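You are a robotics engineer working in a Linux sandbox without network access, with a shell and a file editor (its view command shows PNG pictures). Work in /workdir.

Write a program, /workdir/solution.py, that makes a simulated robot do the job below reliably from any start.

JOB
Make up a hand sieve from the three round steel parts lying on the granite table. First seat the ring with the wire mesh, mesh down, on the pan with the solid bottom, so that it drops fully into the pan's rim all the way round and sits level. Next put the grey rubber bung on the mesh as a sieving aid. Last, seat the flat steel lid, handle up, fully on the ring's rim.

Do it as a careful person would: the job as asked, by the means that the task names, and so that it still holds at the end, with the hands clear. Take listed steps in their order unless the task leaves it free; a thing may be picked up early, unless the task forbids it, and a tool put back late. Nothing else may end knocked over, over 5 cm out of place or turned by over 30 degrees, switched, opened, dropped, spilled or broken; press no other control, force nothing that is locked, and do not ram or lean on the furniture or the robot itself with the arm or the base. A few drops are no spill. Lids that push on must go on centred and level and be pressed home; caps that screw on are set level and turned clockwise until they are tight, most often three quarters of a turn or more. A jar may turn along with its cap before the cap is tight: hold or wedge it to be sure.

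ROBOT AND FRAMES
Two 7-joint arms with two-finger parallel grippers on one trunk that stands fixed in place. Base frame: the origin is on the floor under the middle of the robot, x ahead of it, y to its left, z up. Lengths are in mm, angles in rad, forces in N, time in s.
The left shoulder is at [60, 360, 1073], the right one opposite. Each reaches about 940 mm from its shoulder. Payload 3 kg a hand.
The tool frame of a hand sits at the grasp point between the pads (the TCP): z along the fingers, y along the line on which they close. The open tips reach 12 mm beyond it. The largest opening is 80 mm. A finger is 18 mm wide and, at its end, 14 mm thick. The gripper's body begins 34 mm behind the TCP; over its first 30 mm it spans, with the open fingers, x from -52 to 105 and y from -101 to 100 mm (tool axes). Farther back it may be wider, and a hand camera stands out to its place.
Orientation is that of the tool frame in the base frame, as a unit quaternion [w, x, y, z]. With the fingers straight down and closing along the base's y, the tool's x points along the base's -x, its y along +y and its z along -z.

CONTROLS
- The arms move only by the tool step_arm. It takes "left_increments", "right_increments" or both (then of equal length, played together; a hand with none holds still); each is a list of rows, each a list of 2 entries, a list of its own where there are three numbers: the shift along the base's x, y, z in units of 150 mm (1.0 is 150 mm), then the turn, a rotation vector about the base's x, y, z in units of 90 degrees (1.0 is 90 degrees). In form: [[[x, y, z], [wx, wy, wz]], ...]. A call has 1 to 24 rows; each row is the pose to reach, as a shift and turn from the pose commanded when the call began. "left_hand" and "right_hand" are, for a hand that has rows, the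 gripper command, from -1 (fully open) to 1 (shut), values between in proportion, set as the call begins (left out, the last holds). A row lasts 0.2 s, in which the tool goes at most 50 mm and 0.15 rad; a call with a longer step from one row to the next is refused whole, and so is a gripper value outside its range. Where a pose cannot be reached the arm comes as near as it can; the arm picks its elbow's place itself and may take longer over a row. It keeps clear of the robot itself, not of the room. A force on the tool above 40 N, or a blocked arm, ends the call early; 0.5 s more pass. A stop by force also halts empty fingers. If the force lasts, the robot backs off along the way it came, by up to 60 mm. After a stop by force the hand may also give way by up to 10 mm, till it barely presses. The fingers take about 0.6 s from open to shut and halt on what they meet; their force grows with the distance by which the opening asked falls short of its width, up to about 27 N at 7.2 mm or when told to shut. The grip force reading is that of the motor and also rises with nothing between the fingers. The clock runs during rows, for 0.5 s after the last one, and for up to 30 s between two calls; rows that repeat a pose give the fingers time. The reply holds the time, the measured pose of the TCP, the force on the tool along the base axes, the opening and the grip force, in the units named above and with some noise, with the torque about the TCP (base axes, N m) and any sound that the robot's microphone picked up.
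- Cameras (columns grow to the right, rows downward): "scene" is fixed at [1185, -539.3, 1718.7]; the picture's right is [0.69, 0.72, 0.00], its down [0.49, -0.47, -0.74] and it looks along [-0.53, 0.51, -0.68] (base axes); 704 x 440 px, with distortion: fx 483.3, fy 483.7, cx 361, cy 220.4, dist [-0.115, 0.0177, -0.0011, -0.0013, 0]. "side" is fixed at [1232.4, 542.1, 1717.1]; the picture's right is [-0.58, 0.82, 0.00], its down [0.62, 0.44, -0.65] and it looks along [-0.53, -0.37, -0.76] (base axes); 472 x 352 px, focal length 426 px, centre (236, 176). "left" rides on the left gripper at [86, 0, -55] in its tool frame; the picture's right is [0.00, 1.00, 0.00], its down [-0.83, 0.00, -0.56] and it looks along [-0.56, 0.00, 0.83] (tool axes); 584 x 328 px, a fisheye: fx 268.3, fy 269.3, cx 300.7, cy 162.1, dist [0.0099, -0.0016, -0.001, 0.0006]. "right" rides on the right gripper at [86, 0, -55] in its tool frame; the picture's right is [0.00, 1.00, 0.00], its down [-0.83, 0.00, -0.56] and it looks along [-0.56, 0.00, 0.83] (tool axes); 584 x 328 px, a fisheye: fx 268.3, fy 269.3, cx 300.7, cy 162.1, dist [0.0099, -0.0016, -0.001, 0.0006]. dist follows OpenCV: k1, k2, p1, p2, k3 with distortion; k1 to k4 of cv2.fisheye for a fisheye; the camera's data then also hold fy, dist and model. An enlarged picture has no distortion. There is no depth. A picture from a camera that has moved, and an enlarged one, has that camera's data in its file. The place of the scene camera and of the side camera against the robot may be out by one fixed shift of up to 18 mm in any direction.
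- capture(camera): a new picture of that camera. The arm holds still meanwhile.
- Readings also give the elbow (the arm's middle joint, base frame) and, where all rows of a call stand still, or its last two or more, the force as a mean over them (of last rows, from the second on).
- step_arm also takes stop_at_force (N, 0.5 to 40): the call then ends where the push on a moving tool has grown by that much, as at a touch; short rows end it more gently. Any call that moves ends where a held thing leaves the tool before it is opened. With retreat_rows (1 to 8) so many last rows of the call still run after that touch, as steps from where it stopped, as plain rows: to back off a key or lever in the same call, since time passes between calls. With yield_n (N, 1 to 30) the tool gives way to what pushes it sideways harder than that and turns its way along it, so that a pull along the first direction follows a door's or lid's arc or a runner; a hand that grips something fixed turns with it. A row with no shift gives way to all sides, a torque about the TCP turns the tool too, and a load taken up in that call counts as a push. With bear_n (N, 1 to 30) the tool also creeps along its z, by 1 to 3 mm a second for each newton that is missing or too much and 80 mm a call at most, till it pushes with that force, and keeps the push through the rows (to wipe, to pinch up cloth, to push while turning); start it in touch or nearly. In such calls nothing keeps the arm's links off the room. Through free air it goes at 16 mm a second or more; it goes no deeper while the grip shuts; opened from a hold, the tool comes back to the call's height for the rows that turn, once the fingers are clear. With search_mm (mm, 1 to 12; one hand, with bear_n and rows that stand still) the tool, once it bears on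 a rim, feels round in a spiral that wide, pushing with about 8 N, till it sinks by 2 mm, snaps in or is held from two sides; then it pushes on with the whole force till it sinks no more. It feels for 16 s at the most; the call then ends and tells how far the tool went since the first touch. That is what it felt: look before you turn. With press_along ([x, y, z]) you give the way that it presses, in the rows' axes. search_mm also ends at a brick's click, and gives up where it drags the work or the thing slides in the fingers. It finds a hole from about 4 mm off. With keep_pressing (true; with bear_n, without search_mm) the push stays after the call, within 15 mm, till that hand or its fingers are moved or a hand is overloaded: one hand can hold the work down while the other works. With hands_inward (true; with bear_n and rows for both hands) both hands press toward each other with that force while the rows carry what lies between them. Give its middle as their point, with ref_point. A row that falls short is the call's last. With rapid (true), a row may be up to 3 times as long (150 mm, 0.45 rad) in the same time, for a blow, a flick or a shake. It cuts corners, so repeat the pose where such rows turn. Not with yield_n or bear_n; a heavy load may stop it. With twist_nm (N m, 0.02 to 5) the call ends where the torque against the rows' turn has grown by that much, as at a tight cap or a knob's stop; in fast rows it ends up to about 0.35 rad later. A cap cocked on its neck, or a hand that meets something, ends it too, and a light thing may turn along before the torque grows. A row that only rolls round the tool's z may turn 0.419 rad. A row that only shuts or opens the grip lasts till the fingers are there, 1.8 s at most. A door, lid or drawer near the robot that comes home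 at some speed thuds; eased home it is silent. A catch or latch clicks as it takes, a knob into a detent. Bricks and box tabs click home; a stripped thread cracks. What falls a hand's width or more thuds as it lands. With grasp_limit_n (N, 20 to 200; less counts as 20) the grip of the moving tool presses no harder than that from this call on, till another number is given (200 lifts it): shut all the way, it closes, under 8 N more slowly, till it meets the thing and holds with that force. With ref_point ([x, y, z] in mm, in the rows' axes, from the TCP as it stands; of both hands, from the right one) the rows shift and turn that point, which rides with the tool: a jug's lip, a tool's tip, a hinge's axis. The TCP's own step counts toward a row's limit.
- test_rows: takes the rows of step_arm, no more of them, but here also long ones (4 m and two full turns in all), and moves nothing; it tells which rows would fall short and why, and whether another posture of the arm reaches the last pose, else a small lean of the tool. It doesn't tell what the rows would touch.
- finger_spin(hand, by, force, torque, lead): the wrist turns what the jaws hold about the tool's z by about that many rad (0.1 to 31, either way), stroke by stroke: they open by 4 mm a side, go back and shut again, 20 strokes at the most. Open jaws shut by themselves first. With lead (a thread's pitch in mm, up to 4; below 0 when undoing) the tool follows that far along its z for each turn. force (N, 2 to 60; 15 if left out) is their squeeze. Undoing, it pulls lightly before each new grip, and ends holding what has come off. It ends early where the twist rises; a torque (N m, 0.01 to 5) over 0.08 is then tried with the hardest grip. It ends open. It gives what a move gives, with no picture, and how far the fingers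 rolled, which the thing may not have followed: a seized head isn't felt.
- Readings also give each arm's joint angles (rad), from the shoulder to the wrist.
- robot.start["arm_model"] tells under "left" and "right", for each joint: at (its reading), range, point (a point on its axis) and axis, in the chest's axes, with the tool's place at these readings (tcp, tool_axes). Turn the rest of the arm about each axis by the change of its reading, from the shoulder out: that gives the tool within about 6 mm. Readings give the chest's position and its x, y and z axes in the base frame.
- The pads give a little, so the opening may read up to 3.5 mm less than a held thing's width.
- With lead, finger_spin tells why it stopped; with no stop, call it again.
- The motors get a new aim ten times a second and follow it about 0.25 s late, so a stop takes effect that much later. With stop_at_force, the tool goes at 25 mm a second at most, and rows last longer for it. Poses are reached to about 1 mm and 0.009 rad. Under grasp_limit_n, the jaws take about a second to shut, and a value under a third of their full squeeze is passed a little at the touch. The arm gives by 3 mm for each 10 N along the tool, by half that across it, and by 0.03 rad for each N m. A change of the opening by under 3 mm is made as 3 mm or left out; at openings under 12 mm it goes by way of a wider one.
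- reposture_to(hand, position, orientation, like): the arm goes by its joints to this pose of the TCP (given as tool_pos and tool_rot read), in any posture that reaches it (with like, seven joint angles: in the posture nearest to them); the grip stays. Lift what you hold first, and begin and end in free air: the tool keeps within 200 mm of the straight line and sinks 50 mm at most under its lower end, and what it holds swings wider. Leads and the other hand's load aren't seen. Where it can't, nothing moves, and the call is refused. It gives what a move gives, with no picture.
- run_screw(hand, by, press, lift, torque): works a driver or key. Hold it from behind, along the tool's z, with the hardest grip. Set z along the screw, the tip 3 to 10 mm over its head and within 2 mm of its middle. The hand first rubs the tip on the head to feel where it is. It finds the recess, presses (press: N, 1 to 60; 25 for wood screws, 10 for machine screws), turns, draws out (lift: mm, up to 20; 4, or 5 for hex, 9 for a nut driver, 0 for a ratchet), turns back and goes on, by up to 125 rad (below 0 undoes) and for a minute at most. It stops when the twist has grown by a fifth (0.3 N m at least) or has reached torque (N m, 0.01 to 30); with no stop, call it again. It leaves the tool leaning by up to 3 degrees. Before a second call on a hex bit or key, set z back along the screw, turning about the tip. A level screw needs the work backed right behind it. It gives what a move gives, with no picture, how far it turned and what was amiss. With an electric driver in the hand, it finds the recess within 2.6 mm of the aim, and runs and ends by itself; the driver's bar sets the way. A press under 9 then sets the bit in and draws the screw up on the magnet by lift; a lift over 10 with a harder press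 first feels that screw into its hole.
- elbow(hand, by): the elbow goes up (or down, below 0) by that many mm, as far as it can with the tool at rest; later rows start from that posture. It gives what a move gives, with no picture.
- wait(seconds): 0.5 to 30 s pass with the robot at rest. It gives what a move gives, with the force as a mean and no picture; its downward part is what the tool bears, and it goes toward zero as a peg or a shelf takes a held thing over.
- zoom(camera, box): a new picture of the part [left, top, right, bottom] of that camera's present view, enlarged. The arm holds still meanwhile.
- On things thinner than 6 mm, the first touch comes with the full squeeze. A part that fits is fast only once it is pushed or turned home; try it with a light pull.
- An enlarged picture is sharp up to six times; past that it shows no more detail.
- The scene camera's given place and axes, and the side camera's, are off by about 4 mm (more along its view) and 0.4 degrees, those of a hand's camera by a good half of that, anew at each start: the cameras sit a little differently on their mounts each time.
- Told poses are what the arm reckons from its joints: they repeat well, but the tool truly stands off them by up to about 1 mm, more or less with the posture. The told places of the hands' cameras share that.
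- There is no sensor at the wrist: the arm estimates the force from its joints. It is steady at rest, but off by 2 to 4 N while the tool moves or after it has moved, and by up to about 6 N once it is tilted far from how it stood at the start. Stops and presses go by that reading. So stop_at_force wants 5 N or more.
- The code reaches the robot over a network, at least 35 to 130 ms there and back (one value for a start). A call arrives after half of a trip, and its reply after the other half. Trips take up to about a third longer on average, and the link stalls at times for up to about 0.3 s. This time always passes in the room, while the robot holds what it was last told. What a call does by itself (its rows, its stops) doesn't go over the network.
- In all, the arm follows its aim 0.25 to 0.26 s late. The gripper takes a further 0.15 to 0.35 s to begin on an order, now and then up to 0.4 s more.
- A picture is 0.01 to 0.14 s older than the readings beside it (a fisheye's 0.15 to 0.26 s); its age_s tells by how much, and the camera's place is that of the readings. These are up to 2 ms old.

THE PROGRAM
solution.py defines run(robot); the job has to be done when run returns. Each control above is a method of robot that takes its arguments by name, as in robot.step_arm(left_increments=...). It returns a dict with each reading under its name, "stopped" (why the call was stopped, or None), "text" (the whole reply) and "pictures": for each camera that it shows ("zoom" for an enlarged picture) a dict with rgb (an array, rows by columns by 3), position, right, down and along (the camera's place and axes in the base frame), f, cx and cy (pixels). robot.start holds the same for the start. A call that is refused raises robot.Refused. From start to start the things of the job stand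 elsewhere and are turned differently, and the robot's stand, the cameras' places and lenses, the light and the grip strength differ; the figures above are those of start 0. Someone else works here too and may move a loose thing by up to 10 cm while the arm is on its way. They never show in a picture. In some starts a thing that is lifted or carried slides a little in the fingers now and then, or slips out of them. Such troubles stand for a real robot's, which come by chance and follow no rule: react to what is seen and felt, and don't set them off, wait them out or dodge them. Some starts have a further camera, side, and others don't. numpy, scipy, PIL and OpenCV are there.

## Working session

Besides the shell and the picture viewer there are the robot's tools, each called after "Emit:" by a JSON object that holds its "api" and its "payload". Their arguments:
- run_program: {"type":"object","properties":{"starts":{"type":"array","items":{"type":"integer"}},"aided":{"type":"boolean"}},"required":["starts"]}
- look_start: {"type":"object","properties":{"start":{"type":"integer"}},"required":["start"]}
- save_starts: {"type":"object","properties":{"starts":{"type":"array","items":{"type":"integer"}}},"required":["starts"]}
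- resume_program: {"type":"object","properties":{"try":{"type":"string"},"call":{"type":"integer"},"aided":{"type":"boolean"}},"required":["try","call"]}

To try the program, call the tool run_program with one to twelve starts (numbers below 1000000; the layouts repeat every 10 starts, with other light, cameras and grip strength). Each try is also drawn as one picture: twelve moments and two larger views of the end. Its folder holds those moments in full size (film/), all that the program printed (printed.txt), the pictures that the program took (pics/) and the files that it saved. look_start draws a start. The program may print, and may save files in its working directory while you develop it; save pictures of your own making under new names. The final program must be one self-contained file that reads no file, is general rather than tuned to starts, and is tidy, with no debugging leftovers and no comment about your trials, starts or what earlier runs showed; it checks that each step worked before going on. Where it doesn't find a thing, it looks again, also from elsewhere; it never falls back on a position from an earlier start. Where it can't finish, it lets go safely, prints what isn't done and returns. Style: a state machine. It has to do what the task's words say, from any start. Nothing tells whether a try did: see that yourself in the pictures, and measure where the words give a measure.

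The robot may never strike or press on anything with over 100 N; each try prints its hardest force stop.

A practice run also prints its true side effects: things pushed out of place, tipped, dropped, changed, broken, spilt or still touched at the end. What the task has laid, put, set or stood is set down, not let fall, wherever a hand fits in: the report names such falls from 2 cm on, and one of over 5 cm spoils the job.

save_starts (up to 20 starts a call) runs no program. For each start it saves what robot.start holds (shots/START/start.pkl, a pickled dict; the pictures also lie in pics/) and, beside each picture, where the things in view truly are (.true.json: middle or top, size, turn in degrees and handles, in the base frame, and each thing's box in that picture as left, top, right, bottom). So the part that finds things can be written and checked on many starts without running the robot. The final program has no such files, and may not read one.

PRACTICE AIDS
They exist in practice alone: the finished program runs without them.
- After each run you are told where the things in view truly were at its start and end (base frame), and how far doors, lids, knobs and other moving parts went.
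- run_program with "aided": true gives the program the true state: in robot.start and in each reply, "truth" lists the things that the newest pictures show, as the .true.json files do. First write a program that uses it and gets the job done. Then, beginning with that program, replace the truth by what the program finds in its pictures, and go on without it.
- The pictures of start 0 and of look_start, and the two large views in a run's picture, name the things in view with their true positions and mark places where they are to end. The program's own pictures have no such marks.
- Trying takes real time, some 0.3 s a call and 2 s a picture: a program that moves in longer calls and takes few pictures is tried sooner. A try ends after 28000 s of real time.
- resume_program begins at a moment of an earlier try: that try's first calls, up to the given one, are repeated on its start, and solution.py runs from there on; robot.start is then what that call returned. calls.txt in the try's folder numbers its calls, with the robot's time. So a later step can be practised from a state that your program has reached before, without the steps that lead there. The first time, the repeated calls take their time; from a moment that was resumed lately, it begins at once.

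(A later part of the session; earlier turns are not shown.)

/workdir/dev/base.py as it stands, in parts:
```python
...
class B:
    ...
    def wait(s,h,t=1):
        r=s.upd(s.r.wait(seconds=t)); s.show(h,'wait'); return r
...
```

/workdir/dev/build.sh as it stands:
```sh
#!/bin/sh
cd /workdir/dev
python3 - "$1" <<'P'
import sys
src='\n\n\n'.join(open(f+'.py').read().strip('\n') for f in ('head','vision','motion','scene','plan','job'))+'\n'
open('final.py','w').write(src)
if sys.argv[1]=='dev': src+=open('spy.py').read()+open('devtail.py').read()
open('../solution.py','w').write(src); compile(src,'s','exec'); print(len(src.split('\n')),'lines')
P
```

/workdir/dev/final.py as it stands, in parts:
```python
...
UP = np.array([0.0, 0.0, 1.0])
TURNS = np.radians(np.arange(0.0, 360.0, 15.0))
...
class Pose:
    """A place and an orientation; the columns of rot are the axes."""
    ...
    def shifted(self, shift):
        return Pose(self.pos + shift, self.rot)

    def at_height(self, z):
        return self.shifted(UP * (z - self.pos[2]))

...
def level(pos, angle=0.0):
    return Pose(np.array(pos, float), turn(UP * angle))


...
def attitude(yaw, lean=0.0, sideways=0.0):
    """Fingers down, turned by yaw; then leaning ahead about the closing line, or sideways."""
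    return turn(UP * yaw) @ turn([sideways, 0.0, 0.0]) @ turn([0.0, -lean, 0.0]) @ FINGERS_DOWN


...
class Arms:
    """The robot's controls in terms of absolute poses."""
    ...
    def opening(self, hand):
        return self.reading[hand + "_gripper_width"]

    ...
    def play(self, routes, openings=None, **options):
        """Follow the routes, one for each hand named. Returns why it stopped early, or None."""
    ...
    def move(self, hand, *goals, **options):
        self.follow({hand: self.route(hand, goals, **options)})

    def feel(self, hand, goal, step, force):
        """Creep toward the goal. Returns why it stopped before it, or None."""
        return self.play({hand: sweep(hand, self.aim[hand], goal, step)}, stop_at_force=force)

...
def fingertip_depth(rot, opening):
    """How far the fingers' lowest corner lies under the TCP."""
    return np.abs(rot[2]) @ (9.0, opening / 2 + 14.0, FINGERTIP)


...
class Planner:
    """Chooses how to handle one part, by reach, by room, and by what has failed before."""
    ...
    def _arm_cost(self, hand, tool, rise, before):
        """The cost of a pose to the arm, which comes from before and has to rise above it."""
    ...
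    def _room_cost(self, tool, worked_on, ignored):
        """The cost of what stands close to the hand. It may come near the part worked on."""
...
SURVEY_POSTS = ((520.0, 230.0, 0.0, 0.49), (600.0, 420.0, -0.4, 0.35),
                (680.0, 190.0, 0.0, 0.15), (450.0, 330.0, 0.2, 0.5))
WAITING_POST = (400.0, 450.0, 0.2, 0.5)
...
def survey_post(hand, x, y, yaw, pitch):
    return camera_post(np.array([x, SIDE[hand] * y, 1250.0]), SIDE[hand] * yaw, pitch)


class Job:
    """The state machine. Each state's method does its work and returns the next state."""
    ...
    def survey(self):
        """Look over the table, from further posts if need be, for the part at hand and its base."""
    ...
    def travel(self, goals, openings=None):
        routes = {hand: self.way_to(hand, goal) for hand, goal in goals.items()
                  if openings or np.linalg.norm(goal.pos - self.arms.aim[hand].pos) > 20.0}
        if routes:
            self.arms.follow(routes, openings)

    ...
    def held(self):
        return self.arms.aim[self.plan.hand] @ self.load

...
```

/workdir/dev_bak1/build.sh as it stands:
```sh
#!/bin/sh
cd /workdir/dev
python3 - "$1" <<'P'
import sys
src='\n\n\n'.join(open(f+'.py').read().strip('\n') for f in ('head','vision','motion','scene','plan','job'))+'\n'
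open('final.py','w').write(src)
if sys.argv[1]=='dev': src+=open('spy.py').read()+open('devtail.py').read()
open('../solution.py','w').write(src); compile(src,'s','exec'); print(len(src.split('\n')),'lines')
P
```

View /workdir/runs/025_start169186/film.png

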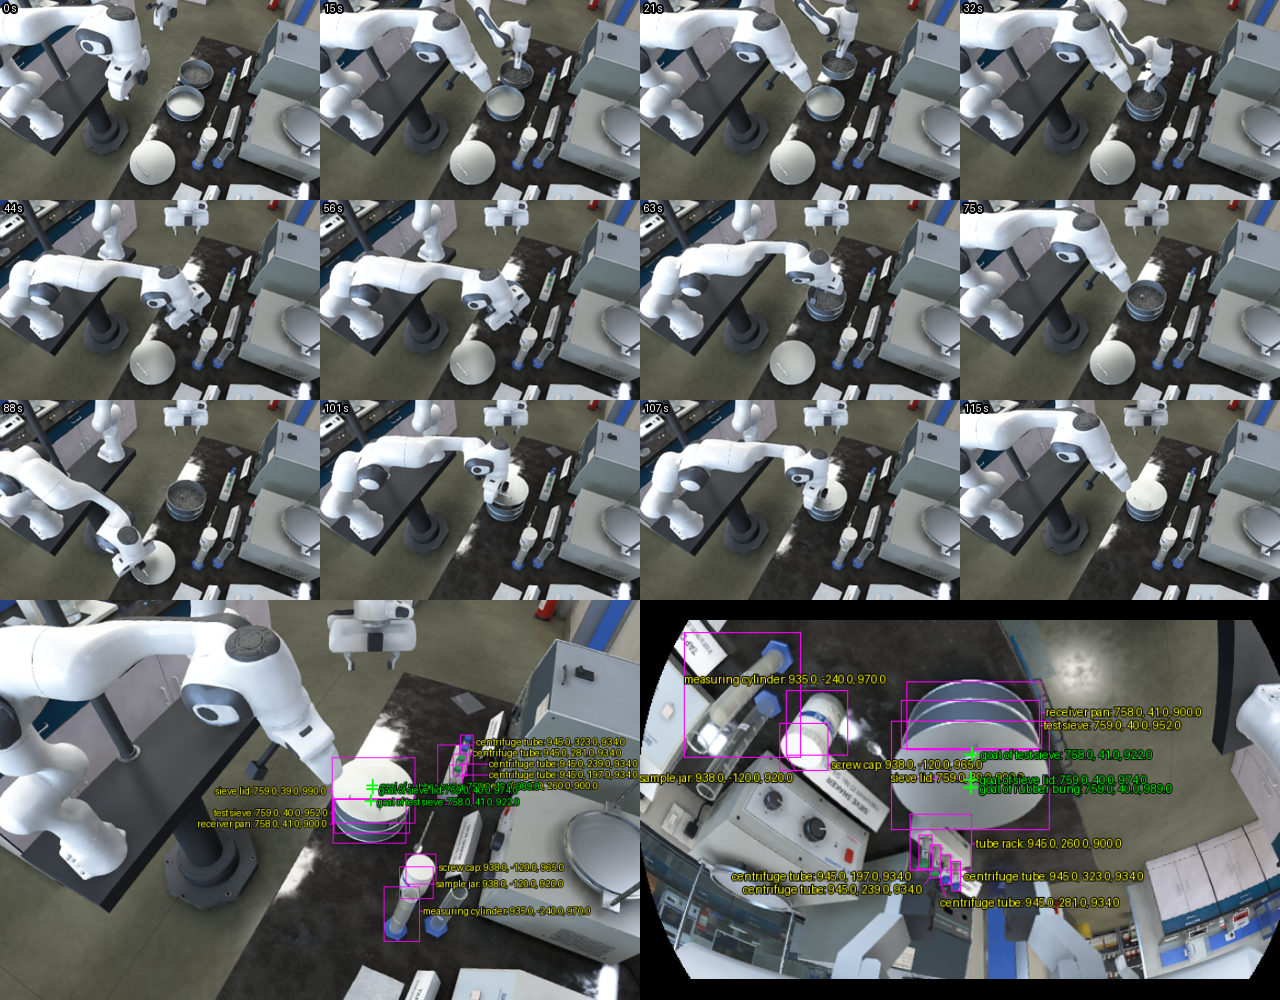

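```bash
cd /workdir; cat dev/spy.py | head -80; cat dev/devtail.py | head -60; cat dev/sm.py
```

```text
# ---- development only
import json as _json, sys as _sys, time as _time
class Spy:
    def __init__(s,robot):
        s.r=robot; s.start=robot.start; s.Refused=robot.Refused; s.log=open('log.txt','w',buffering=1); s.meta=[]; s.truth={}; s.tag=''; s.last=robot.start; s.n=0
        s.upd(robot.start)
    def upd(s,r):
        for t in r.get('truth') or []: s.truth[t['name']]=t
    def note(s,*a): print(*a,file=s.log)
    def __getattr__(s,name):
        f=getattr(s.r,name)
        def call(**kw):
            try: r=f(**kw)
            except Exception as e:
                s.note('REFUSED',name,e); raise
            s.upd(r); s.n+=1
            if name=='step_arm':
                s.last=r
                for h in ('left','right'):
                    if h+'_increments' in kw:
                        snd=[l for l in r['text'].split('\n') if 'sound' in l or 'heard' in l]
                        s.note(f"#{s.n} t{r['time_s']} {h} n{len(kw[h+'_increments'])} {r[h+'_tool_pos']} {r[h+'_tool_rot']} F{r[h+'_ft_force']} w{r[h+'_gripper_width']} g{r[h+'_gripper_force']} q{r[h+'_joint angles'][3]},{r[h+'_joint angles'][6]}",(r['stopped'] or '')[:110],*snd)
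            if name in('capture','zoom'):
                fr=_sys._getframe(1); st=[]
                while fr: st.append(fr.f_code.co_name); fr=fr.f_back
                tt={t['name']:t for t in r.get('truth') or [] if t['name'] in('test sieve','receiver pan','rubber bung','sieve lid')}
                s.meta.append(dict(n=s.n,kind=name,cam=kw['camera'],tag=s.tag,stack=st[:6],truth=tt,read={k:v for k,v in s.last.items() if k.startswith(('left_','right_'))}))
                _json.dump(s.meta,open('meta.json','w'))
                s.note(f"#{s.n} {name} {kw['camera']} pic{len(s.meta)-1} {s.tag}",' '.join(f"{k.split()[-1]}{[int(x) for x in t['centre']]}t{t['tilt']}" for k,t in tt.items()))
            return r
        return call

# ---- development wrapper
INJECT={}
def _fmt(p):
    a=p.axis; return f"({p.pos[0]:.1f},{p.pos[1]:.1f},{p.pos[2]:.1f}|{math.degrees(a[0]):.1f},{math.degrees(a[1]):.1f})"
def run(robot):
    import traceback,pickle
    spy=Spy(robot); job=Job(spy)
    def wrap_state(name):
        f=getattr(job,name)
        def g():
            spy.tag=f'{job.kind}.{name}'; spy.note('==',spy.tag)
            try: r=f()
            except Setback as e:
                spy.note('SETBACK',e)
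                if spy.aided: spy.tag='setback'; spy.capture(camera='scene')
                raise
            if name in('survey','approach','sight','verify'): spy.note('   scene',f'z{job.scene.table_z:.1f}',*[k+_fmt(p) for k,p in job.scene.parts.items()])
            if name=='approach' and job.plan: spy.note('   plan',job.plan.hand,_fmt(job.plan.pick),_fmt(job.plan.drop),f'roll{math.degrees(wrist_roll(job.plan.hand,job.plan.pick)):.0f},{math.degrees(wrist_roll(job.plan.hand,job.plan.drop)):.0f}')
            return r
        setattr(job,name,g)
    spy.aided='truth' in robot.start
    for s in State:
        if s is not State.END: wrap_state(s.value)
    m=job.measure
    def meas(e):
        p=m(e); b=job.base_seen
        spy.note('   measured',_fmt(p),'expected',_fmt(e),'base',b and _fmt(b),b and 'off%.1f gap%.1f'%seat_error(job.kind,p,b)); return p
    job.measure=meas
    global refit_held
    rs=refit_held
    def rs2(v,k,p,pv):
        r=rs(v,k,p,pv)
        if spy.tag.endswith('sight') or r.support<.9: spy.note(f'   refit {r.support:.2f}',_fmt(r.pose),'from',_fmt(p))
        return r
    refit_held=rs2
    global bung_candidates
    bc=bung_candidates
    def bc2(view,places,lying=False,hidden_by=(),count=4):
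        r=bc(view,places,lying,hidden_by,count); spy.note('   bung','zoom' if view.fisheye is None else 'plain','lying' if lying else 'up',*[f'{s.support:.2f}{s.pose.pos.round(0).astype(int).tolist()}' for s in r[:3]]); return r
    bung_candidates=bc2
    global patch_on_mesh,mount_error
    pm,me=patch_on_mesh,mount_error
    def pm2(v,r):
        s=pm(v,r); spy.note(f'   patch {s.support:.2f}',s.pose.pos.round()); return s
    def me2(*a):
        r=me(*a); spy.note('   mount',r[0].round(1),f'{r[1]:.2f}'); return r
    patch_on_mesh,mount_error=pm2,me2
    if INJECT:
        cy=job.carry; done=set(); rng=np.random.default_rng(int(abs(robot.start['right_tool_pos'][0]*1000+robot.start['pictures']['scene']['rgb'][::7,::7].sum())))
        def carry(goal):
            k=job.kind
            if k in INJECT and k not in done and spy.tag.endswith('sight') and flat_distance((goal@job.load).pos,job.base.pos)<70:
                done.add(k); h=job.plan.hand; f=rng.uniform(*INJECT[k]); a=job.arms.aim[h]
                job.arms.move(h,Pose(a.pos+(goal.pos-a.pos)*f,a.rot),step=25.0); job.arms.set_fingers(h,OPENING[k]); job.arms.set_fingers(h,0.0) if k!='ring' else setattr(job,'load',None)
                raise Setback(f'injected drop at {f:.2f}')
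            cy(goal)
        job.carry=carry
    if INJECT.get('drag'):
        ap=job.approach; did=[]
# compact summary of runs: sm.py 13 14 ...
import sys,glob,re
for r in sys.argv[1:]:
  for d in sorted(glob.glob(f'/workdir/runs/{int(r):03d}_*')):
    L=open(d+'/log.txt').read().split('\n'); out=[]; last=None
    for l in L:
        if l.startswith('== '):
            k,s=l[3:].split('.')
            if k!=last: out.append('\n   '+k+':'); last=k
            out.append({'survey':'SURVEY','approach':'ap','grasp':'gr','sight':'si','align':'al','seat':'se','place':'pl','release':'re','verify':'ve','recover':'RECOVER'}[s]); st=s
        elif l.startswith('SETBACK'): out.append('['+l[8:70]+']')
        elif 'measured' in l:
            m=re.search(r'off([\d.]+) gap(-?[\d.]+)',l); out[-1]+=f'({m[1]},{m[2]})' if m else '(lost)'
        elif 'refit' in l: out[-1]+='<'+l.split()[1]+'|'+l.split('|')[1].split(')')[0]+'>'
        elif 'patch' in l: out[-1]+='(p'+l.split()[1]+')'
        elif 'bung zoom up' in l: out[-1]+='<'+(l.split('up')[1].strip()[:4] or '-')+'>'
        elif 'Traceback' in l: out.append('CRASH')
        elif 'sound' in l or 'heard' in l: out.append('{'+l[-50:]+'}')
    print(d.split('/')[-1],*out)
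```

```bash
cd /workdir; cp solution.py dev/final_run025.py; grep -n "INJECT *=" dev/devtail.py; sh dev/build.sh dev; grep -n "^INJECT" solution.py; tail -22 solution.py; awk '{printf "%s:%s:%s ", $1,$2,substr($4,1,4)}' runs/025_start169186/calls.txt
```

```text
3:INJECT={}
1620 lines
1555:INJECT={}
    def me2(*a):
        r=me(*a); spy.note('   mount',r[0].round(1),f'{r[1]:.2f}'); return r
    patch_on_mesh,mount_error=pm2,me2
    if INJECT:
        cy=job.carry; done=set(); rng=np.random.default_rng(int(abs(robot.start['right_tool_pos'][0]*1000+robot.start['pictures']['scene']['rgb'][::7,::7].sum())))
        def carry(goal):
            k=job.kind
            if k in INJECT and k not in done and spy.tag.endswith('sight') and flat_distance((goal@job.load).pos,job.base.pos)<70:
                done.add(k); h=job.plan.hand; f=rng.uniform(*INJECT[k]); a=job.arms.aim[h]
                job.arms.move(h,Pose(a.pos+(goal.pos-a.pos)*f,a.rot),step=25.0); job.arms.set_fingers(h,OPENING[k]); job.arms.set_fingers(h,0.0) if k!='ring' else setattr(job,'load',None)
                raise Setback(f'injected drop at {f:.2f}')
            cy(goal)
        job.carry=carry
    if INJECT.get('drag'):
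        ap=job.approach; did=[]
        def approach():
            if job.kind=='lid' and 'lid' in job.scene.parts and not did and job.setbacks>=('lid' in INJECT): did.append(1); return State.DRAG
            return ap()
        job.approach=approach
    try: job.run()
    except Exception: traceback.print_exc(); spy.note(traceback.format_exc())
    refit_held=rs; bung_candidates=bc; patch_on_mesh,mount_error=pm,me
1:1.8:step 2:1.9:capt 3:2.3:capt 4:4.4:zoom 5:9.1:step 6:9.2:capt 7:10.8:step 8:13.0:step 9:14.6:step 10:16.4:step 11:19.1:step 12:20.5:step 13:20.6:capt 14:20.9:zoom 15:21.0:zoom 16:24.4:step 17:24.5:zoom 18:26.1:step 19:26.1:zoom 20:27.2:step 21:30.0:step 22:30.1:zoom 23:31.9:step 24:33.5:step 25:37.9:step 26:38.0:zoom 27:43.9:step 28:45.5:step 29:45.6:capt 30:45.8:zoom 31:47.7:step 32:49.9:step 33:51.5:step 34:52.8:step 35:55.8:step 36:59.8:step 37:59.9:capt 38:62.7:step 39:64.1:step 40:65.9:step 41:67.8:step 42:69.6:step 43:71.2:step 44:75.0:step 45:75.1:capt 46:75.2:capt 47:75.3:zoom 48:80.9:step 49:81.7:step 50:81.8:capt 51:83.7:step 52:85.9:step 53:88.4:step 54:89.2:step 55:91.0:step 56:94.2:step 57:97.0:step 58:97.1:capt 59:97.4:zoom 60:97.5:zoom 61:101.0:step 62:101.1:zoom 63:102.5:step 64:102.6:zoom 65:103.7:step 66:106.6:step 67:106.7:zoom 68:108.5:step 69:110.1:step 70:114.7:step 71:114.8:zoom 
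```

Emit:
{"api": "run_program", "payload": {"starts": [169186], "aided": true}}

```text
start 169186: the program ran to its end; ended at 117 s after 71 calls; force stops 0; side effects: none; picture: runs/026_start169186/film.png
truly, at the start (base frame, mm): test sieve middle [740.0, 274.0, 900.0], turned 90.0 degrees; pan sieve rim top [758.0, 41.0, 922.0], turned 160.0 degrees; rubber bung middle [847.0, -120.0, 883.0], turned -18.0 degrees; sieve lid middle [739.0, -317.0, 886.0], turned -24.0 degrees; 850 micron sieve rim top [740.0, 274.0, 922.0], turned 6.0 degrees; screw cap middle [938.0, -120.0, 965.0], turned -97.0 degrees; measuring cylinder middle [935.0, -240.0, 970.0], turned -86.0 degrees; receiver pan middle [758.0, 41.0, 900.0], turned -180.0 degrees
truly, at the end (base frame, mm): test sieve middle [758.0, 41.0, 952.0], turned 62.0 degrees; pan sieve rim top [758.0, 41.0, 922.0], turned 160.0 degrees; rubber bung middle [735.0, 38.0, 947.0], turned -77.0 degrees; sieve lid middle [758.0, 41.0, 990.0], turned 0.0 degrees; 850 micron sieve rim top [758.0, 41.0, 974.0], turned -22.0 degrees; screw cap middle [938.0, -120.0, 965.0], turned -97.0 degrees; receiver pan middle [758.0, 41.0, 900.0], turned -180.0 degrees; centrifuge tube middle [945.0, 197.0, 934.0], turned -87.0 degrees; centrifuge tube middle [945.0, 239.0, 934.0], turned -92.0 degrees; centrifuge tube middle [945.0, 281.0, 934.0], turned -98.0 degrees; measuring cylinder middle [935.0, -240.0, 970.0], turned -86.0 degrees; sample jar middle [938.0, -120.0, 920.0], turned -97.0 degrees; centrifuge tube middle [945.0, 323.0, 934.0], turned -93.0 degrees; tube rack middle [945.0, 260.0, 900.0], turned -90.0 degrees
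truly, parts that move: blue pedestal top drawer slides from 0 (shut) to 400 (open) mm: 0 at the start, 0 to 0 on the way, 0 at the end; centrifuge speed knob turns from 0 (shut) to 210 (open) degrees: 0 at the start, 0 to 0 on the way, 0 at the end; centrifuge timer knob turns from 0 (shut) to 120 (open) degrees: 0 at the start, 0 to 0 on the way, 0 at the end; blue pedestal second drawer slides from 0 (shut) to 400 (open) mm: 0 at the start, 0 to 0 on the way, 0 at the end; sieve shaker power switch turns from -7 (shut) to 7 (open) degrees: -7 at the start, -7 to -7 on the way, -7 at the end; sieve shaker amplitude knob turns from 0 (shut) to 180 (open) degrees: 0 at the start, 0 to 0 on the way, 0 at the end; sieve shaker timer knob turns from 0 (shut) to 240 (open) degrees: 0 at the start, 0 to 0 on the way, 0 at the end
The hand sieve is made up.
```

```bash
cd /workdir; python3 - <<'P'
def L(p):
    r=[l.split() for l in open(p)]; t=[float(x[1]) for x in r]; return [(x[3],round(b-a,1)) for x,a,b in zip(r,[0]+t,t)]
a=L('runs/025_start169186/calls.txt'); b=L('runs/026_start169186/calls.txt')
print([(i+1,x,y) for i,(x,y) in enumerate(zip(a,b)) if abs(x[1]-y[1])>0.25])
P
awk '/== bung.approach/,/== bung.place/' runs/026_start169186/log.txt | cut -c1-230
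```

```text
[(34, ('step_arm', 1.3), ('step_arm', 2.0)), (69, ('step_arm', 1.6), ('step_arm', 2.4))]
== bung.approach
#27 t44.3 left n24 [669.8, 210.7, 1221.2] [0.124, 0.512, 0.847, -0.07] F[0.0, 0.1, -1.5] w80.0 g0.0 q1.628,-0.949 
#27 t44.3 right n24 [847.2, -123.9, 1049.2] [-0.105, 0.938, -0.276, 0.181] F[-0.9, -2.7, 1.6] w48.0 g0.0 q1.215,-2.143 
#28 t45.9 left n5 [670.0, 210.6, 1221.1] [0.124, 0.512, 0.847, -0.07] F[0.1, -0.2, -1.1] w80.0 g0.1 q1.628,-0.949 
#28 t45.9 right n5 [847.3, -124.4, 977.2] [-0.105, 0.938, -0.276, 0.181] F[-1.3, -0.1, 1.4] w48.0 g0.0 q1.286,-2.117 
#29 capture right pic11 bung.approach sieve[758, 41, 952]t0 bung[847, -120, 883]t0 lid[739, -317, 886]t0 pan[758, 41, 900]t0
#30 zoom right pic12 bung.approach sieve[758, 41, 952]t0 bung[847, -120, 883]t0 lid[739, -317, 886]t0 pan[758, 41, 900]t0
   bung zoom up 0.86[848, -120, 884] 0.19[864, -115, 884]
   bung zoom lying 0.46[848, -120, 881] 0.27[846, -136, 881]
   scene z870.6 ring(760.0,40.8,982.6|0.0,0.0) pan(760.0,40.8,930.6|0.0,0.0) lid(739.0,-318.8,881.7|0.0,0.0) bung(848.1,-119.5,883.6|0.0,0.0)
   plan right (845.7,-120.1,898.3|22.8,5.5) (741.0,21.6,963.6|-0.0,16.9) roll85,16
== bung.grasp
#31 t48.3 right n3 [845.7, -119.9, 943.6] [-0.105, 0.938, -0.276, 0.181] F[-1.8, -0.3, 0.7] w48.0 g0.0 q1.3,-2.094 
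#32 t50.5 right n8 [845.8, -120.1, 904.4] [-0.105, 0.938, -0.276, 0.181] F[-1.8, -0.7, 2.2] w48.0 g0.0 q1.302,-2.08 
#33 t52.1 right n5 [845.7, -120.3, 898.5] [-0.105, 0.938, -0.276, 0.181] F[-1.3, -0.9, 2.6] w48.0 g0.0 q1.3,-2.079 
#34 t54.1 right n4 [845.5, -120.2, 900.4] [-0.105, 0.938, -0.276, 0.181] F[-2.8, -1.0, 4.9] w16.2 g43.5 q1.3,-2.079 
== bung.sight
#35 t57.1 right n12 [846.2, -120.0, 1034.9] [-0.105, 0.938, -0.276, 0.181] F[-1.0, -1.8, 1.4] w16.2 g44.2 q1.229,-2.126 
#36 t61.1 right n17 [776.1, -98.6, 1037.5] [-0.105, 0.699, -0.699, -0.109] F[-0.3, 0.9, 1.1] w16.2 g43.6 q1.18,-1.302 
#37 capture left pic13 bung.sight sieve[758, 41, 952]t0 bung[775, -91, 1023]t35 lid[739, -317, 886]t0 pan[758, 41, 900]t0
#38 t64.0 right n10 [737.8, 20.4, 1037.7] [-0.106, 0.699, -0.699, -0.108] F[0.3, -1.3, 0.6] w16.2 g43.9 q1.14,-1.124 
   scene z870.5 ring(757.0,39.6,982.5|0.0,0.0) pan(757.0,39.6,930.5|0.0,0.0) lid(739.0,-318.8,881.7|0.0,0.0) bung(773.1,-92.2,1024.6|16.9,-30.9)
== bung.place
```

```bash
cd /workdir; cat > solution.py <<'P'
def run(robot):
    print(robot.start["text"])
    print(robot.wait(seconds=0.5)["text"])
    robot.capture(camera="right")
    robot.capture(camera="scene")
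P
```

```text
(no output)
```

Emit:
{"api": "resume_program", "payload": {"try": "025_start169186", "call": 34, "aided": true}}

```text
start 169186: the program ran to its end; ended at 54 s after 3 calls; force stops 1, the hardest at 40 N; side effects: spare bung is still touched; picture: runs/027_start169186/film.png
truly, at the start (base frame, mm): test sieve middle [740.0, 274.0, 900.0], turned 90.0 degrees; pan sieve rim top [758.0, 41.0, 922.0], turned 160.0 degrees; rubber bung middle [847.0, -120.0, 883.0], turned -18.0 degrees; sieve lid middle [739.0, -317.0, 886.0], turned -24.0 degrees; 850 micron sieve rim top [740.0, 274.0, 922.0], turned 6.0 degrees; screw cap middle [938.0, -120.0, 965.0], turned -97.0 degrees; measuring cylinder middle [935.0, -240.0, 970.0], turned -86.0 degrees; receiver pan middle [758.0, 41.0, 900.0], turned -180.0 degrees
truly, at the end (base frame, mm): test sieve middle [759.0, 40.0, 952.0], turned 62.0 degrees; pan sieve rim top [758.0, 41.0, 922.0], turned 160.0 degrees; rubber bung middle [850.0, -116.0, 885.0], turned -19.0 degrees; sieve lid middle [739.0, -317.0, 886.0], turned -24.0 degrees; 850 micron sieve rim top [759.0, 40.0, 974.0], turned -22.0 degrees; sample jar middle [938.0, -120.0, 920.0], turned -97.0 degrees; screw cap middle [938.0, -120.0, 965.0], turned -97.0 degrees; measuring cylinder middle [935.0, -240.0, 970.0], turned -86.0 degrees; lab spoon middle [920.0, 44.0, 872.0], turned -92.0 degrees; receiver pan middle [758.0, 41.0, 900.0], turned -180.0 degrees; measuring cylinder middle [1020.0, -195.0, 970.0], turned -95.0 degrees; tent sign middle [1034.0, 35.0, 896.0], turned -90.0 degrees; sieve shaker amplitude knob middle [1089.0, -78.0, 972.0], turned to 0.0 degrees (shut 0.0, open 180.0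); sieve shaker timer knob middle [1089.0, 25.0, 970.0], turned to 0.0 degrees (shut 0.0, open 240.0); lint free wipe middle [941.0, -414.0, 871.0], its own corners [[995.0, -349.0, 871.0], [897.0, -349.0, 871.0], [889.0, -477.0, 872.0], [987.0, -478.0, 871.0]], 100% lying open; centrifuge tube middle [945.0, 197.0, 934.0], turned -87.0 degrees
truly, parts that move: blue pedestal top drawer slides from 0 (shut) to 400 (open) mm: 0 at the start, 0 to 0 on the way, 0 at the end; centrifuge speed knob turns from 0 (shut) to 210 (open) degrees: 0 at the start, 0 to 0 on the way, 0 at the end; centrifuge timer knob turns from 0 (shut) to 120 (open) degrees: 0 at the start, 0 to 0 on the way, 0 at the end; blue pedestal second drawer slides from 0 (shut) to 400 (open) mm: 0 at the start, 0 to 0 on the way, 0 at the end; sieve shaker power switch turns from -7 (shut) to 7 (open) degrees: -7 at the start, -7 to -7 on the way, -7 at the end; sieve shaker amplitude knob turns from 0 (shut) to 180 (open) degrees: 0 at the start, 0 to 0 on the way, 0 at the end; sieve shaker timer knob turns from 0 (shut) to 240 (open) degrees: 0 at the start, 0 to 0 on the way, 0 at the end
time_s: 52.8
left_tool_pos: [671.2, 208.5, 1220.7]
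left_tool_rot: [0.123, 0.509, 0.849, -0.071]
left_ft_force: [-1.1, -0.8, -1.5]
left_mean force: [-0.79, -0.04, -0.97]
left_moment: [0.02, -0.21, 0.0]
left_gripper_width: 80.0
left_gripper_force: 0.1
left_joint angles: [-0.04, 0.101, 0.236, 1.621, 0.204, 1.243, -0.935]
left_elbow: [172.0, 344.9, 1379.0]
right_tool_pos: [846.4, -119.6, 900.8]
right_tool_rot: [-0.103, 0.939, -0.274, 0.18]
right_ft_force: [-2.6, -0.5, 4.5]
right_mean force: [-2.78, -1.05, 2.86]
right_moment: [-0.11, -0.27, 0.14]
right_gripper_width: 16.2
right_gripper_force: 43.9
right_joint angles: [0.129, 0.904, 0.23, 1.29, -0.339, 0.562, -2.087]
right_elbow: [353.0, -303.0, 1205.1]
right joints allow a turn about the tool's z of: [4.712, -1.745]
chest position: [-0.1, -0.0, 1072.9]
chest axes: [[1.0, 0.0, 0.0001], [0.0, 1.0, 0.0], [-0.0001, 0.0, 1.0]]
stops so far: 1, the hardest at 40 N
stopped in row 1 (right hand): the force on the tool passed its limit at 40 N (the readings are from after the stop); the commanded pose is now the measured one
time_s: 53.8
left_tool_pos: [671.2, 208.6, 1220.8]
left_tool_rot: [0.123, 0.509, 0.849, -0.071]
left_ft_force: [-1.1, -0.8, -1.5]
left_mean force: [-1.14, -0.84, -1.53]
left_moment: [0.01, -0.21, -0.01]
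left_gripper_width: 80.0
left_gripper_force: 0.1
left_joint angles: [-0.04, 0.101, 0.236, 1.621, 0.204, 1.243, -0.935]
left_elbow: [172.0, 344.9, 1379.0]
right_tool_pos: [846.4, -119.6, 900.8]
right_tool_rot: [-0.103, 0.939, -0.274, 0.18]
right_ft_force: [-2.5, -0.3, 4.4]
right_mean force: [-2.5, -0.24, 4.44]
right_moment: [-0.1, -0.26, 0.12]
right_gripper_width: 16.2
right_gripper_force: 44.0
right_joint angles: [0.129, 0.902, 0.23, 1.292, -0.339, 0.56, -2.087]
right_elbow: [353.0, -303.0, 1206.0]
chest position: [-0.1, -0.0, 1072.9]
chest axes: [[1.0, 0.0, 0.0001], [0.0, 1.0, 0.0], [-0.0001, 0.0, 1.0]]
stops so far: 1, the hardest at 40 N
```

```bash
cd /workdir; sh dev/build.sh final; cmp solution.py dev/final_run025.py && echo restored; ls runs | tail -3
```

```text
1521 lines
restored
025_start958075
026_start169186
027_start169186
```

```bash
cd /workdir; grep -l "passed its limit" runs/*/log.txt | tr '\n' ' '; echo; for f in runs/02[0126]_*/log.txt; do echo -n "$(basename $(dirname $f)):$(grep -oE 'w1[0-9]\.[0-9] g[0-9.]+' $f | head -1 | cut -d' ' -f2) "; done; echo
cat > dev/e8.py <<'P'


def run(robot):
    arms = Arms(robot); job = Job(robot); job.arms = arms
    hand = "right"
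    def bung():
        r = robot.capture(camera=hand)
        t = [t for t in r["truth"] if t["name"] == "rubber bung"]
        return (np.array(t[0]["centre"], float), t[0]["tilt"]) if t else (None, None)
    job.travel({hand: survey_post(hand, *SURVEY_POSTS[0]), "left": survey_post("left", *WAITING_POST)}, {hand: 48.0})
    pos, tilt = bung()
    for limit, lean, sideways in [(l, a, s) for a, s in ((0, 0), (0.45, 0.15), (0.0, 0.3), (0.6, -0.3), (0.9, 0.0), (0.45, -0.15)) for l in (None, 20)]:
        pose = level(pos); rot = attitude(0.0, lean, sideways)
        tool = Pose(pose.pos + UP * 5.0 - 6.0 * rot[:, 2], rot)
        tool = tool.at_height(max(tool.pos[2], 873.0 + fingertip_depth(rot, 48.0)))
        arms.move(hand, tool.shifted(UP * 60)); arms.move(hand, tool, step=12.0)
        z0 = arms.tool(hand).pos[2]
        if limit:
            s1 = arms.play({hand: [arms.aim[hand]] * 4}, {hand: 0.0}, grasp_limit_n=limit)
            g1 = arms.reading[hand + "_gripper_force"], arms.opening(hand)
            s2 = arms.play({hand: [arms.aim[hand]] * 2}, {hand: 0.0}, grasp_limit_n=200)
        else:
            s1 = arms.play({hand: [arms.aim[hand]] * 4}, {hand: 0.0}); s2 = g1 = None
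        r = arms.reading; held = bung()
        print(limit, lean, sideways, "dz%.1f" % (arms.tool(hand).pos[2] - z0), r[hand + "_ft_force"], "w", arms.opening(hand), "g", r[hand + "_gripper_force"], g1, "tilt", held[1], (s1 or "")[28:75], (s2 or "")[28:75])
        arms.play({hand: [arms.aim[hand]] * 4}, {hand: 48.0})
        arms.move(hand, arms.aim[hand].shifted(UP * 60), step=15.0)
        pos, tilt = bung()
        if pos is None or tilt > 10: print("bung fell", pos, tilt); return
P
cat dev/final.py dev/e8.py > solution.py
```

```text
runs/007_start4/log.txt runs/016_start14/log.txt runs/016_start15/log.txt 
020_start20:g43.1 020_start21:g26.9 020_start25:g21.9 020_start28:g27.6 020_start33:g40.8 020_start36:g38.0 021_start30:g31.8 021_start31:g28.0 021_start32:g43.1 021_start33:g40.9 021_start34:g36.6 021_start35:g43.1 021_start37:g29.0 021_start38:g37.1 021_start39:g26.9 021_start40:g20.2 021_start41:g34.9 021_start42:g37.9 022_start34:g36.1 022_start35:g43.2 022_start39:g26.8 022_start40:g19.8 026_start169186:g43.5 
```

Emit:
{"api": "run_program", "payload": {"starts": [4,14], "aided": true}}

```text
start 4: the program crashed; ended at 67 s after 49 calls; force stops 1, the hardest at 46 N; side effects: sieve is still touched; picture: runs/028_start4/film.png
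truly, at the start (base frame, mm): test sieve middle [698.0, 330.0, 900.0], turned -32.0 degrees; pan sieve rim top [695.0, -45.0, 922.0], turned -5.0 degrees; rubber bung middle [633.0, -217.0, 883.0], turned 49.0 degrees; sieve lid middle [720.0, -370.0, 886.0], turned 180.0 degrees; 850 micron sieve rim top [698.0, 330.0, 922.0], turned -116.0 degrees; receiver pan middle [695.0, -45.0, 900.0], turned 15.0 degrees; screw cap middle [888.0, -170.0, 965.0], turned -97.0 degrees; measuring cylinder middle [885.0, -290.0, 970.0], turned -86.0 degrees; sample jar middle [888.0, -170.0, 920.0], turned -97.0 degrees
truly, at the end (base frame, mm): test sieve middle [698.0, 330.0, 900.0], turned -32.0 degrees; pan sieve rim top [695.0, -46.0, 922.0], turned -5.0 degrees; rubber bung middle [690.0, -205.0, 883.0], turned 60.0 degrees; sieve lid middle [720.0, -370.0, 886.0], turned 180.0 degrees; 850 micron sieve rim top [698.0, 330.0, 922.0], turned -116.0 degrees; receiver pan middle [695.0, -46.0, 900.0], turned 15.0 degrees; sample jar middle [888.0, -170.0, 920.0], turned -97.0 degrees; screw cap middle [888.0, -170.0, 965.0], turned -97.0 degrees; measuring cylinder middle [885.0, -290.0, 970.0], turned -86.0 degrees; lab spoon middle [870.0, -6.0, 872.0], turned -92.0 degrees; measuring cylinder middle [970.0, -245.0, 970.0], turned -95.0 degrees; lint free wipe middle [891.0, -464.0, 871.0], its own corners [[945.0, -399.0, 871.0], [847.0, -399.0, 871.0], [838.0, -527.0, 872.0], [937.0, -528.0, 871.0]], 100% lying open; tent sign middle [984.0, -15.0, 896.0], turned -90.0 degrees; sieve shaker amplitude knob middle [1039.0, -128.0, 972.0], turned to 0.0 degrees (shut 0.0, open 180.0); tent sign middle [984.0, -454.0, 896.0], turned -94.0 degrees; sieve shaker timer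 knob middle [1039.0, -25.0, 970.0], turned to 0.0 degrees (shut 0.0, open 240.0)
truly, parts that move: sieve shaker amplitude knob turns from 0 (shut) to 180 (open) degrees: 0 at the start, 0 to 0 on the way, 0 at the end; sieve shaker timer knob turns from 0 (shut) to 240 (open) degrees: 0 at the start, 0 to 0 on the way, 0 at the end
None 0 0 dz-0.4 [1.2, 0.3, 3.3] w 0.0 g 30.2 None tilt 0  
20 0 0 dz0.1 [-0.1, -1.8, 3.2] w 16.4 g 42.9 (20.3, 17.2) tilt 0  
None 0.45 0.15 dz0.9 [0.6, -0.4, -0.5] w 16.8 g 43.2 None tilt 5  
20 0.45 0.15 dz0.8 [-0.5, -0.9, 1.7] w 16.8 g 43.3 (19.8, 17.6) tilt 6  
None 0.0 0.3 dz2.2 [0.6, -2.1, 3.0] w 16.4 g 43.2 None tilt 12  
20 0.0 0.3 dz2.9 [-2.1, -0.2, 6.9] w 16.6 g 40.3 (18.3, 18.2) tilt 11  
Traceback (most recent call last):
  File "solution.py", line 1536, in run
    arms.move(hand, tool.shifted(UP * 60)); arms.move(hand, tool, step=12.0)
                                            ~~~~~~~~~^^^^^^^^^^^^^^^^^^^^^^^
  File "solution.py", line 705, in move
    self.follow({hand: self.route(hand, goals, **options)})
    ~~~~~~~~~~~^^^^^^^^^^^^^^^^^^^^^^^^^^^^^^^^^^^^^^^^^^^^
  File "solution.py", line 702, in follow
    raise Setback(stopped)
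<run_path>.Setback: stopped in row 6 (right hand): the force on the tool passed its limit at 46 N (the readings are from after the stop); the commanded pose is now the measured one

start 14: the program crashed; ended at 7 s after 4 calls; force stops 1, the hardest at 40 N; side effects: sieve is still touched; picture: runs/028_start14/film.png
truly, at the start (base frame, mm): test sieve middle [698.0, 330.0, 900.0], turned -32.0 degrees; pan sieve rim top [695.0, -45.0, 922.0], turned -5.0 degrees; rubber bung middle [633.0, -217.0, 883.0], turned 49.0 degrees; sieve lid middle [720.0, -370.0, 886.0], turned -180.0 degrees; 850 micron sieve rim top [698.0, 330.0, 922.0], turned -116.0 degrees; receiver pan middle [695.0, -45.0, 900.0], turned 15.0 degrees; screw cap middle [888.0, -170.0, 965.0], turned -97.0 degrees
truly, at the end (base frame, mm): test sieve middle [698.0, 330.0, 900.0], turned -32.0 degrees; pan sieve rim top [695.0, -45.0, 922.0], turned -5.0 degrees; rubber bung middle [633.0, -217.0, 883.0], turned 49.0 degrees; sieve lid middle [720.0, -370.0, 886.0], turned -180.0 degrees; 850 micron sieve rim top [698.0, 330.0, 922.0], turned -116.0 degrees; receiver pan middle [695.0, -45.0, 900.0], turned 15.0 degrees; sample jar middle [888.0, -170.0, 920.0], turned -97.0 degrees; measuring cylinder middle [885.0, -290.0, 970.0], turned -86.0 degrees; screw cap middle [888.0, -170.0, 965.0], turned -97.0 degrees; lab spoon middle [870.0, -5.0, 872.0], turned -92.0 degrees; measuring cylinder middle [970.0, -245.0, 970.0], turned -95.0 degrees; lint free wipe middle [891.0, -464.0, 871.0], its own corners [[946.0, -399.0, 871.0], [847.0, -398.0, 871.0], [839.0, -527.0, 872.0], [937.0, -528.0, 871.0]], 100% lying open; tent sign middle [984.0, -15.0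, 896.0], turned -90.0 degrees; tent sign middle [984.0, -454.0, 896.0], turned -94.0 degrees
truly, parts that move: sieve shaker amplitude knob turns from 0 (shut) to 180 (open) degrees: 0 at the start, 0 to 0 on the way, 0 at the end
Traceback (most recent call last):
  File "solution.py", line 1536, in run
    arms.move(hand, tool.shifted(UP * 60)); arms.move(hand, tool, step=12.0)
                                            ~~~~~~~~~^^^^^^^^^^^^^^^^^^^^^^^
  File "solution.py", line 705, in move
    self.follow({hand: self.route(hand, goals, **options)})
    ~~~~~~~~~~~^^^^^^^^^^^^^^^^^^^^^^^^^^^^^^^^^^^^^^^^^^^^
  File "solution.py", line 702, in follow
    raise Setback(stopped)
<run_path>.Setback: stopped in row 6 (right hand): the force on the tool passed its limit at 40 N (the readings are from after the stop); the commanded pose is now the measured one
```

```bash
cd /workdir; sh dev/build.sh final
```

```text
1521 lines
```

```bash
cd /workdir; cat > dev/e8.py <<'P'


def run(robot):
    job = Job(robot); arms = job.arms; hand = "right"
    job.survey()
    def bung():
        r = robot.capture(camera=hand)
        t = [t for t in r["truth"] if t["name"] == "rubber bung"]
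        return (np.array(t[0]["centre"], float), t[0]["tilt"]) if t else (None, None)
    job.travel({"left": survey_post("left", *WAITING_POST)})
    pos, tilt = bung(); planner = Planner(job.scene, "bung", []); first = True
    for limit, lean, sideways in [(l, a, s) for a, s in ((0, 0), (0.45, 0.15), (0.0, 0.3), (0.45, -0.3), (0.75, 0.3), (0.9, 0.0), (0.45, -0.15)) for l in (None, 20)]:
        pose = job.scene.parts["bung"] = level(pos); opts = []
        for yaw in TURNS:
            rot = attitude(yaw, lean, sideways)
            tool = Pose(pose.pos + UP * 5.0 - 6.0 * rot[:, 2], rot)
            tool = tool.at_height(max(tool.pos[2], 873.0 + fingertip_depth(rot, 48.0)))
            opts.append((planner._arm_cost(hand, tool, 60.0, arms.aim[hand]) + planner._room_cost(tool, ["bung"], []), tool))
        cost, tool = min(opts, key=lambda o: o[0])
        if cost > 12: print("skip", lean, sideways, round(cost, 1)); continue
        job.travel({hand: tool.shifted(UP * 70)}, {hand: 48.0})
        if arms.feel(hand, tool, 5.0, 10.0): print("met"); arms.move(hand, arms.aim[hand].shifted(UP * 90)); pos, tilt = bung(); continue
        z0 = arms.tool(hand).pos[2]; t0 = arms.reading["time_s"]
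        if limit:
            s1 = arms.play({hand: [arms.aim[hand]] * 4}, {hand: 0.0}, grasp_limit_n=limit)
            g1 = arms.reading[hand + "_gripper_force"], arms.opening(hand)
            s2 = arms.play({hand: [arms.aim[hand]] * 2}, {hand: 0.0}, grasp_limit_n=200)
        else:
            s1 = arms.play({hand: [arms.aim[hand]] * 4}, {hand: 0.0}); s2 = g1 = None
        r = arms.reading; held = bung()
        print(limit, lean, sideways, "dt%.1f dz%.1f" % (r["time_s"] - t0, arms.tool(hand).pos[2] - z0), r[hand + "_ft_force"], "w", arms.opening(hand), "g", r[hand + "_gripper_force"], g1, "tilt", held[1], (s1 or "")[28:80], (s2 or "")[28:80])
        arms.play({hand: [arms.aim[hand]] * 4}, {hand: 48.0})
        arms.move(hand, arms.aim[hand].shifted(UP * 90), step=15.0)
        pos, tilt = bung()
        if pos is None or tilt > 10: print("bung fell", pos, tilt); return
P
cat dev/final.py dev/e8.py > solution.py
```

```text
(no output)
```

Emit:
{"api": "run_program", "payload": {"starts": [32,20], "aided": true}}

```text
start 32: the program ran to its end; ended at 173 s after 82 calls; force stops 0; side effects: none; picture: runs/029_start32/film.png
truly, at the start (base frame, mm): test sieve middle [693.0, 327.0, 900.0], turned -70.0 degrees; pan sieve rim top [693.0, 8.0, 922.0], turned 164.0 degrees; rubber bung middle [701.0, -255.0, 883.0], turned -178.0 degrees; sieve lid middle [715.0, -404.0, 886.0], turned -95.0 degrees; 850 micron sieve rim top [693.0, 327.0, 922.0], turned -154.0 degrees; screw cap middle [888.0, -170.0, 965.0], turned -97.0 degrees; receiver pan middle [693.0, 8.0, 900.0], turned -176.0 degrees; measuring cylinder middle [885.0, -290.0, 970.0], turned -86.0 degrees; sample jar middle [888.0, -170.0, 920.0], turned -97.0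 degrees
truly, at the end (base frame, mm): test sieve middle [693.0, 327.0, 900.0], turned -70.0 degrees; pan sieve rim top [693.0, 8.0, 922.0], turned 164.0 degrees; rubber bung middle [705.0, -253.0, 883.0], turned 179.0 degrees; sieve lid middle [715.0, -404.0, 886.0], turned -95.0 degrees; 850 micron sieve rim top [693.0, 327.0, 922.0], turned -154.0 degrees; measuring cylinder middle [885.0, -290.0, 970.0], turned -86.0 degrees; screw cap middle [888.0, -170.0, 965.0], turned -97.0 degrees; sample jar middle [888.0, -170.0, 920.0], turned -97.0 degrees; measuring cylinder middle [970.0, -245.0, 970.0], turned -95.0 degrees; receiver pan middle [693.0, 8.0, 900.0], turned -176.0 degrees; lab spoon middle [870.0, -6.0, 872.0], turned -92.0 degrees; lint free wipe middle [891.0, -464.0, 871.0], its own corners [[945.0, -399.0, 871.0], [847.0, -399.0, 871.0], [838.0, -527.0, 872.0], [937.0, -528.0, 871.0]], 100% lying open; sieve shaker amplitude knob middle [1039.0, -128.0, 972.0], turned to 0.0 degrees (shut 0.0, open 180.0); tent sign middle [984.0, -454.0, 896.0], turned -94.0 degrees; tent sign middle [984.0, -15.0, 896.0], turned -90.0 degrees; tapped density tester on button middle [1076.0, -385.0, 956.0], slid to -0.0 (shut 0.0, open 2.0)
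truly, parts that move: sieve shaker amplitude knob turns from 0 (shut) to 180 (open) degrees: 0 at the start, 0 to 0 on the way, 0 at the end; tapped density tester on button slides from 0 (shut) to 2 (open) mm: -0 at the start, -0 to -0 on the way, -0 at the end
None 0 0 dt1.8 dz0.0 [-0.3, -0.7, 1.6] w 16.2 g 43.7 None tilt 0  
20 0 0 dt4.7 dz-0.1 [-0.4, -1.6, 2.1] w 16.2 g 42.7 (20.1, 17.2) tilt 0  
None 0.45 0.15 dt1.8 dz1.5 [-1.1, -1.6, 1.9] w 16.9 g 43.0 None tilt 4  
20 0.45 0.15 dt3.9 dz1.0 [-1.3, -3.1, 3.5] w 16.9 g 42.4 (17.6, 18.1) tilt 4  
None 0.0 0.3 dt1.9 dz0.5 [-1.7, 0.1, 3.2] w 16.7 g 42.4 None tilt 13  
20 0.0 0.3 dt4.0 dz2.3 [-2.5, -1.1, 7.0] w 17.2 g 40.2 (18.4, 18.9) tilt 7  
None 0.45 -0.3 dt1.8 dz3.3 [0.6, -1.1, 5.1] w 15.5 g 42.5 None tilt 15  
20 0.45 -0.3 dt4.4 dz1.7 [0.4, -0.7, 3.9] w 16.5 g 41.3 (16.9, 18.3) tilt 6  
skip 0.75 0.3 inf
skip 0.75 0.3 inf
skip 0.9 0.0 inf
skip 0.9 0.0 inf
None 0.45 -0.15 dt1.8 dz1.5 [-0.2, -1.3, 2.5] w 16.7 g 42.7 None tilt 4  
20 0.45 -0.15 dt3.9 dz1.9 [-0.8, -2.3, 3.3] w 16.7 g 42.8 (20.4, 17.8) tilt 5

start 20: the program ran to its end; ended at 174 s after 81 calls; force stops 0; side effects: none; picture: runs/029_start20/film.png
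truly, at the start (base frame, mm): test sieve middle [724.0, 441.0, 900.0], turned 1.0 degrees; pan sieve rim top [777.0, 91.0, 922.0], turned 143.0 degrees; rubber bung middle [673.0, -115.0, 883.0], turned -97.0 degrees; sieve lid middle [728.0, -375.0, 886.0], turned -168.0 degrees; 850 micron sieve rim top [724.0, 441.0, 922.0], turned -83.0 degrees; receiver pan middle [777.0, 91.0, 900.0], turned 163.0 degrees
truly, at the end (base frame, mm): test sieve middle [724.0, 441.0, 900.0], turned 1.0 degrees; pan sieve rim top [777.0, 91.0, 922.0], turned 143.0 degrees; rubber bung middle [695.0, -191.0, 883.0], turned -84.0 degrees; sieve lid middle [728.0, -375.0, 886.0], turned -168.0 degrees; 850 micron sieve rim top [724.0, 441.0, 922.0], turned -83.0 degrees; measuring cylinder middle [935.0, -240.0, 970.0], turned -86.0 degrees; screw cap middle [938.0, -120.0, 965.0], turned -97.0 degrees; sample jar middle [938.0, -120.0, 920.0], turned -97.0 degrees; receiver pan middle [777.0, 91.0, 900.0], turned 163.0 degrees; measuring cylinder middle [1020.0, -195.0, 970.0], turned -95.0 degrees; lab spoon middle [920.0, 45.0, 872.0], turned -92.0 degrees; lint free wipe middle [941.0, -414.0, 871.0], its own corners [[996.0, -349.0, 871.0], [897.0, -348.0, 871.0], [889.0, -477.0, 872.0], [987.0, -478.0, 871.0]], 100% lying open; sieve shaker amplitude knob middle [1089.0, -78.0, 972.0], turned to 0.0 degrees (shut 0.0, open 180.0); tent sign middle [1034.0, -404.0, 896.0], turned -94.0 degrees; tent sign middle [1034.0, 35.0, 896.0], turned -90.0 degrees; sieve shaker timer knob middle [1089.0, 25.0, 970.0], turned to 0.0 degrees (shut 0.0, open 240.0)
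truly, parts that move: sieve shaker amplitude knob turns from 0 (shut) to 180 (open) degrees: 0 at the start, 0 to 0 on the way, 0 at the end; sieve shaker timer knob turns from 0 (shut) to 240 (open) degrees: 0 at the start, 0 to 0 on the way, 0 at the end
None 0 0 dt2.2 dz-0.1 [0.7, 0.0, 0.8] w 0.0 g 31.6 None tilt 0  
20 0 0 dt4.3 dz0.0 [0.7, 0.3, 1.5] w 16.3 g 43.1 (20.4, 17.2) tilt 0  
None 0.45 0.15 dt2.0 dz1.5 [-0.3, -1.4, 4.3] w 16.8 g 42.2 None tilt 4  
20 0.45 0.15 dt4.2 dz0.9 [1.6, -0.6, 3.3] w 16.8 g 43.3 (19.6, 17.9) tilt 4  
None 0.0 0.3 dt2.2 dz2.5 [-0.2, -0.8, 5.5] w 16.8 g 42.6 None tilt 7  
20 0.0 0.3 dt4.5 dz2.4 [-0.8, -0.5, 3.9] w 16.8 g 39.8 (18.3, 18.9) tilt 7  
None 0.45 -0.3 dt2.0 dz2.9 [0.5, 1.9, 6.2] w 15.4 g 42.8 None tilt 19  
20 0.45 -0.3 dt3.9 dz2.5 [0.6, 1.0, 7.4] w 16.6 g 43.4 (19.2, 17.5) tilt 8  
skip 0.75 0.3 inf
skip 0.75 0.3 inf
skip 0.9 0.0 inf
skip 0.9 0.0 inf
None 0.45 -0.15 dt2.0 dz1.0 [0.6, 2.4, 3.6] w 16.6 g 43.0 None tilt 5  
20 0.45 -0.15 dt4.1 dz1.4 [0.8, 1.6, 2.9] w 16.6 g 42.8 (19.4, 17.7) tilt 4
```

```bash
cd /workdir; sh dev/build.sh final
```

```text
1521 lines
```

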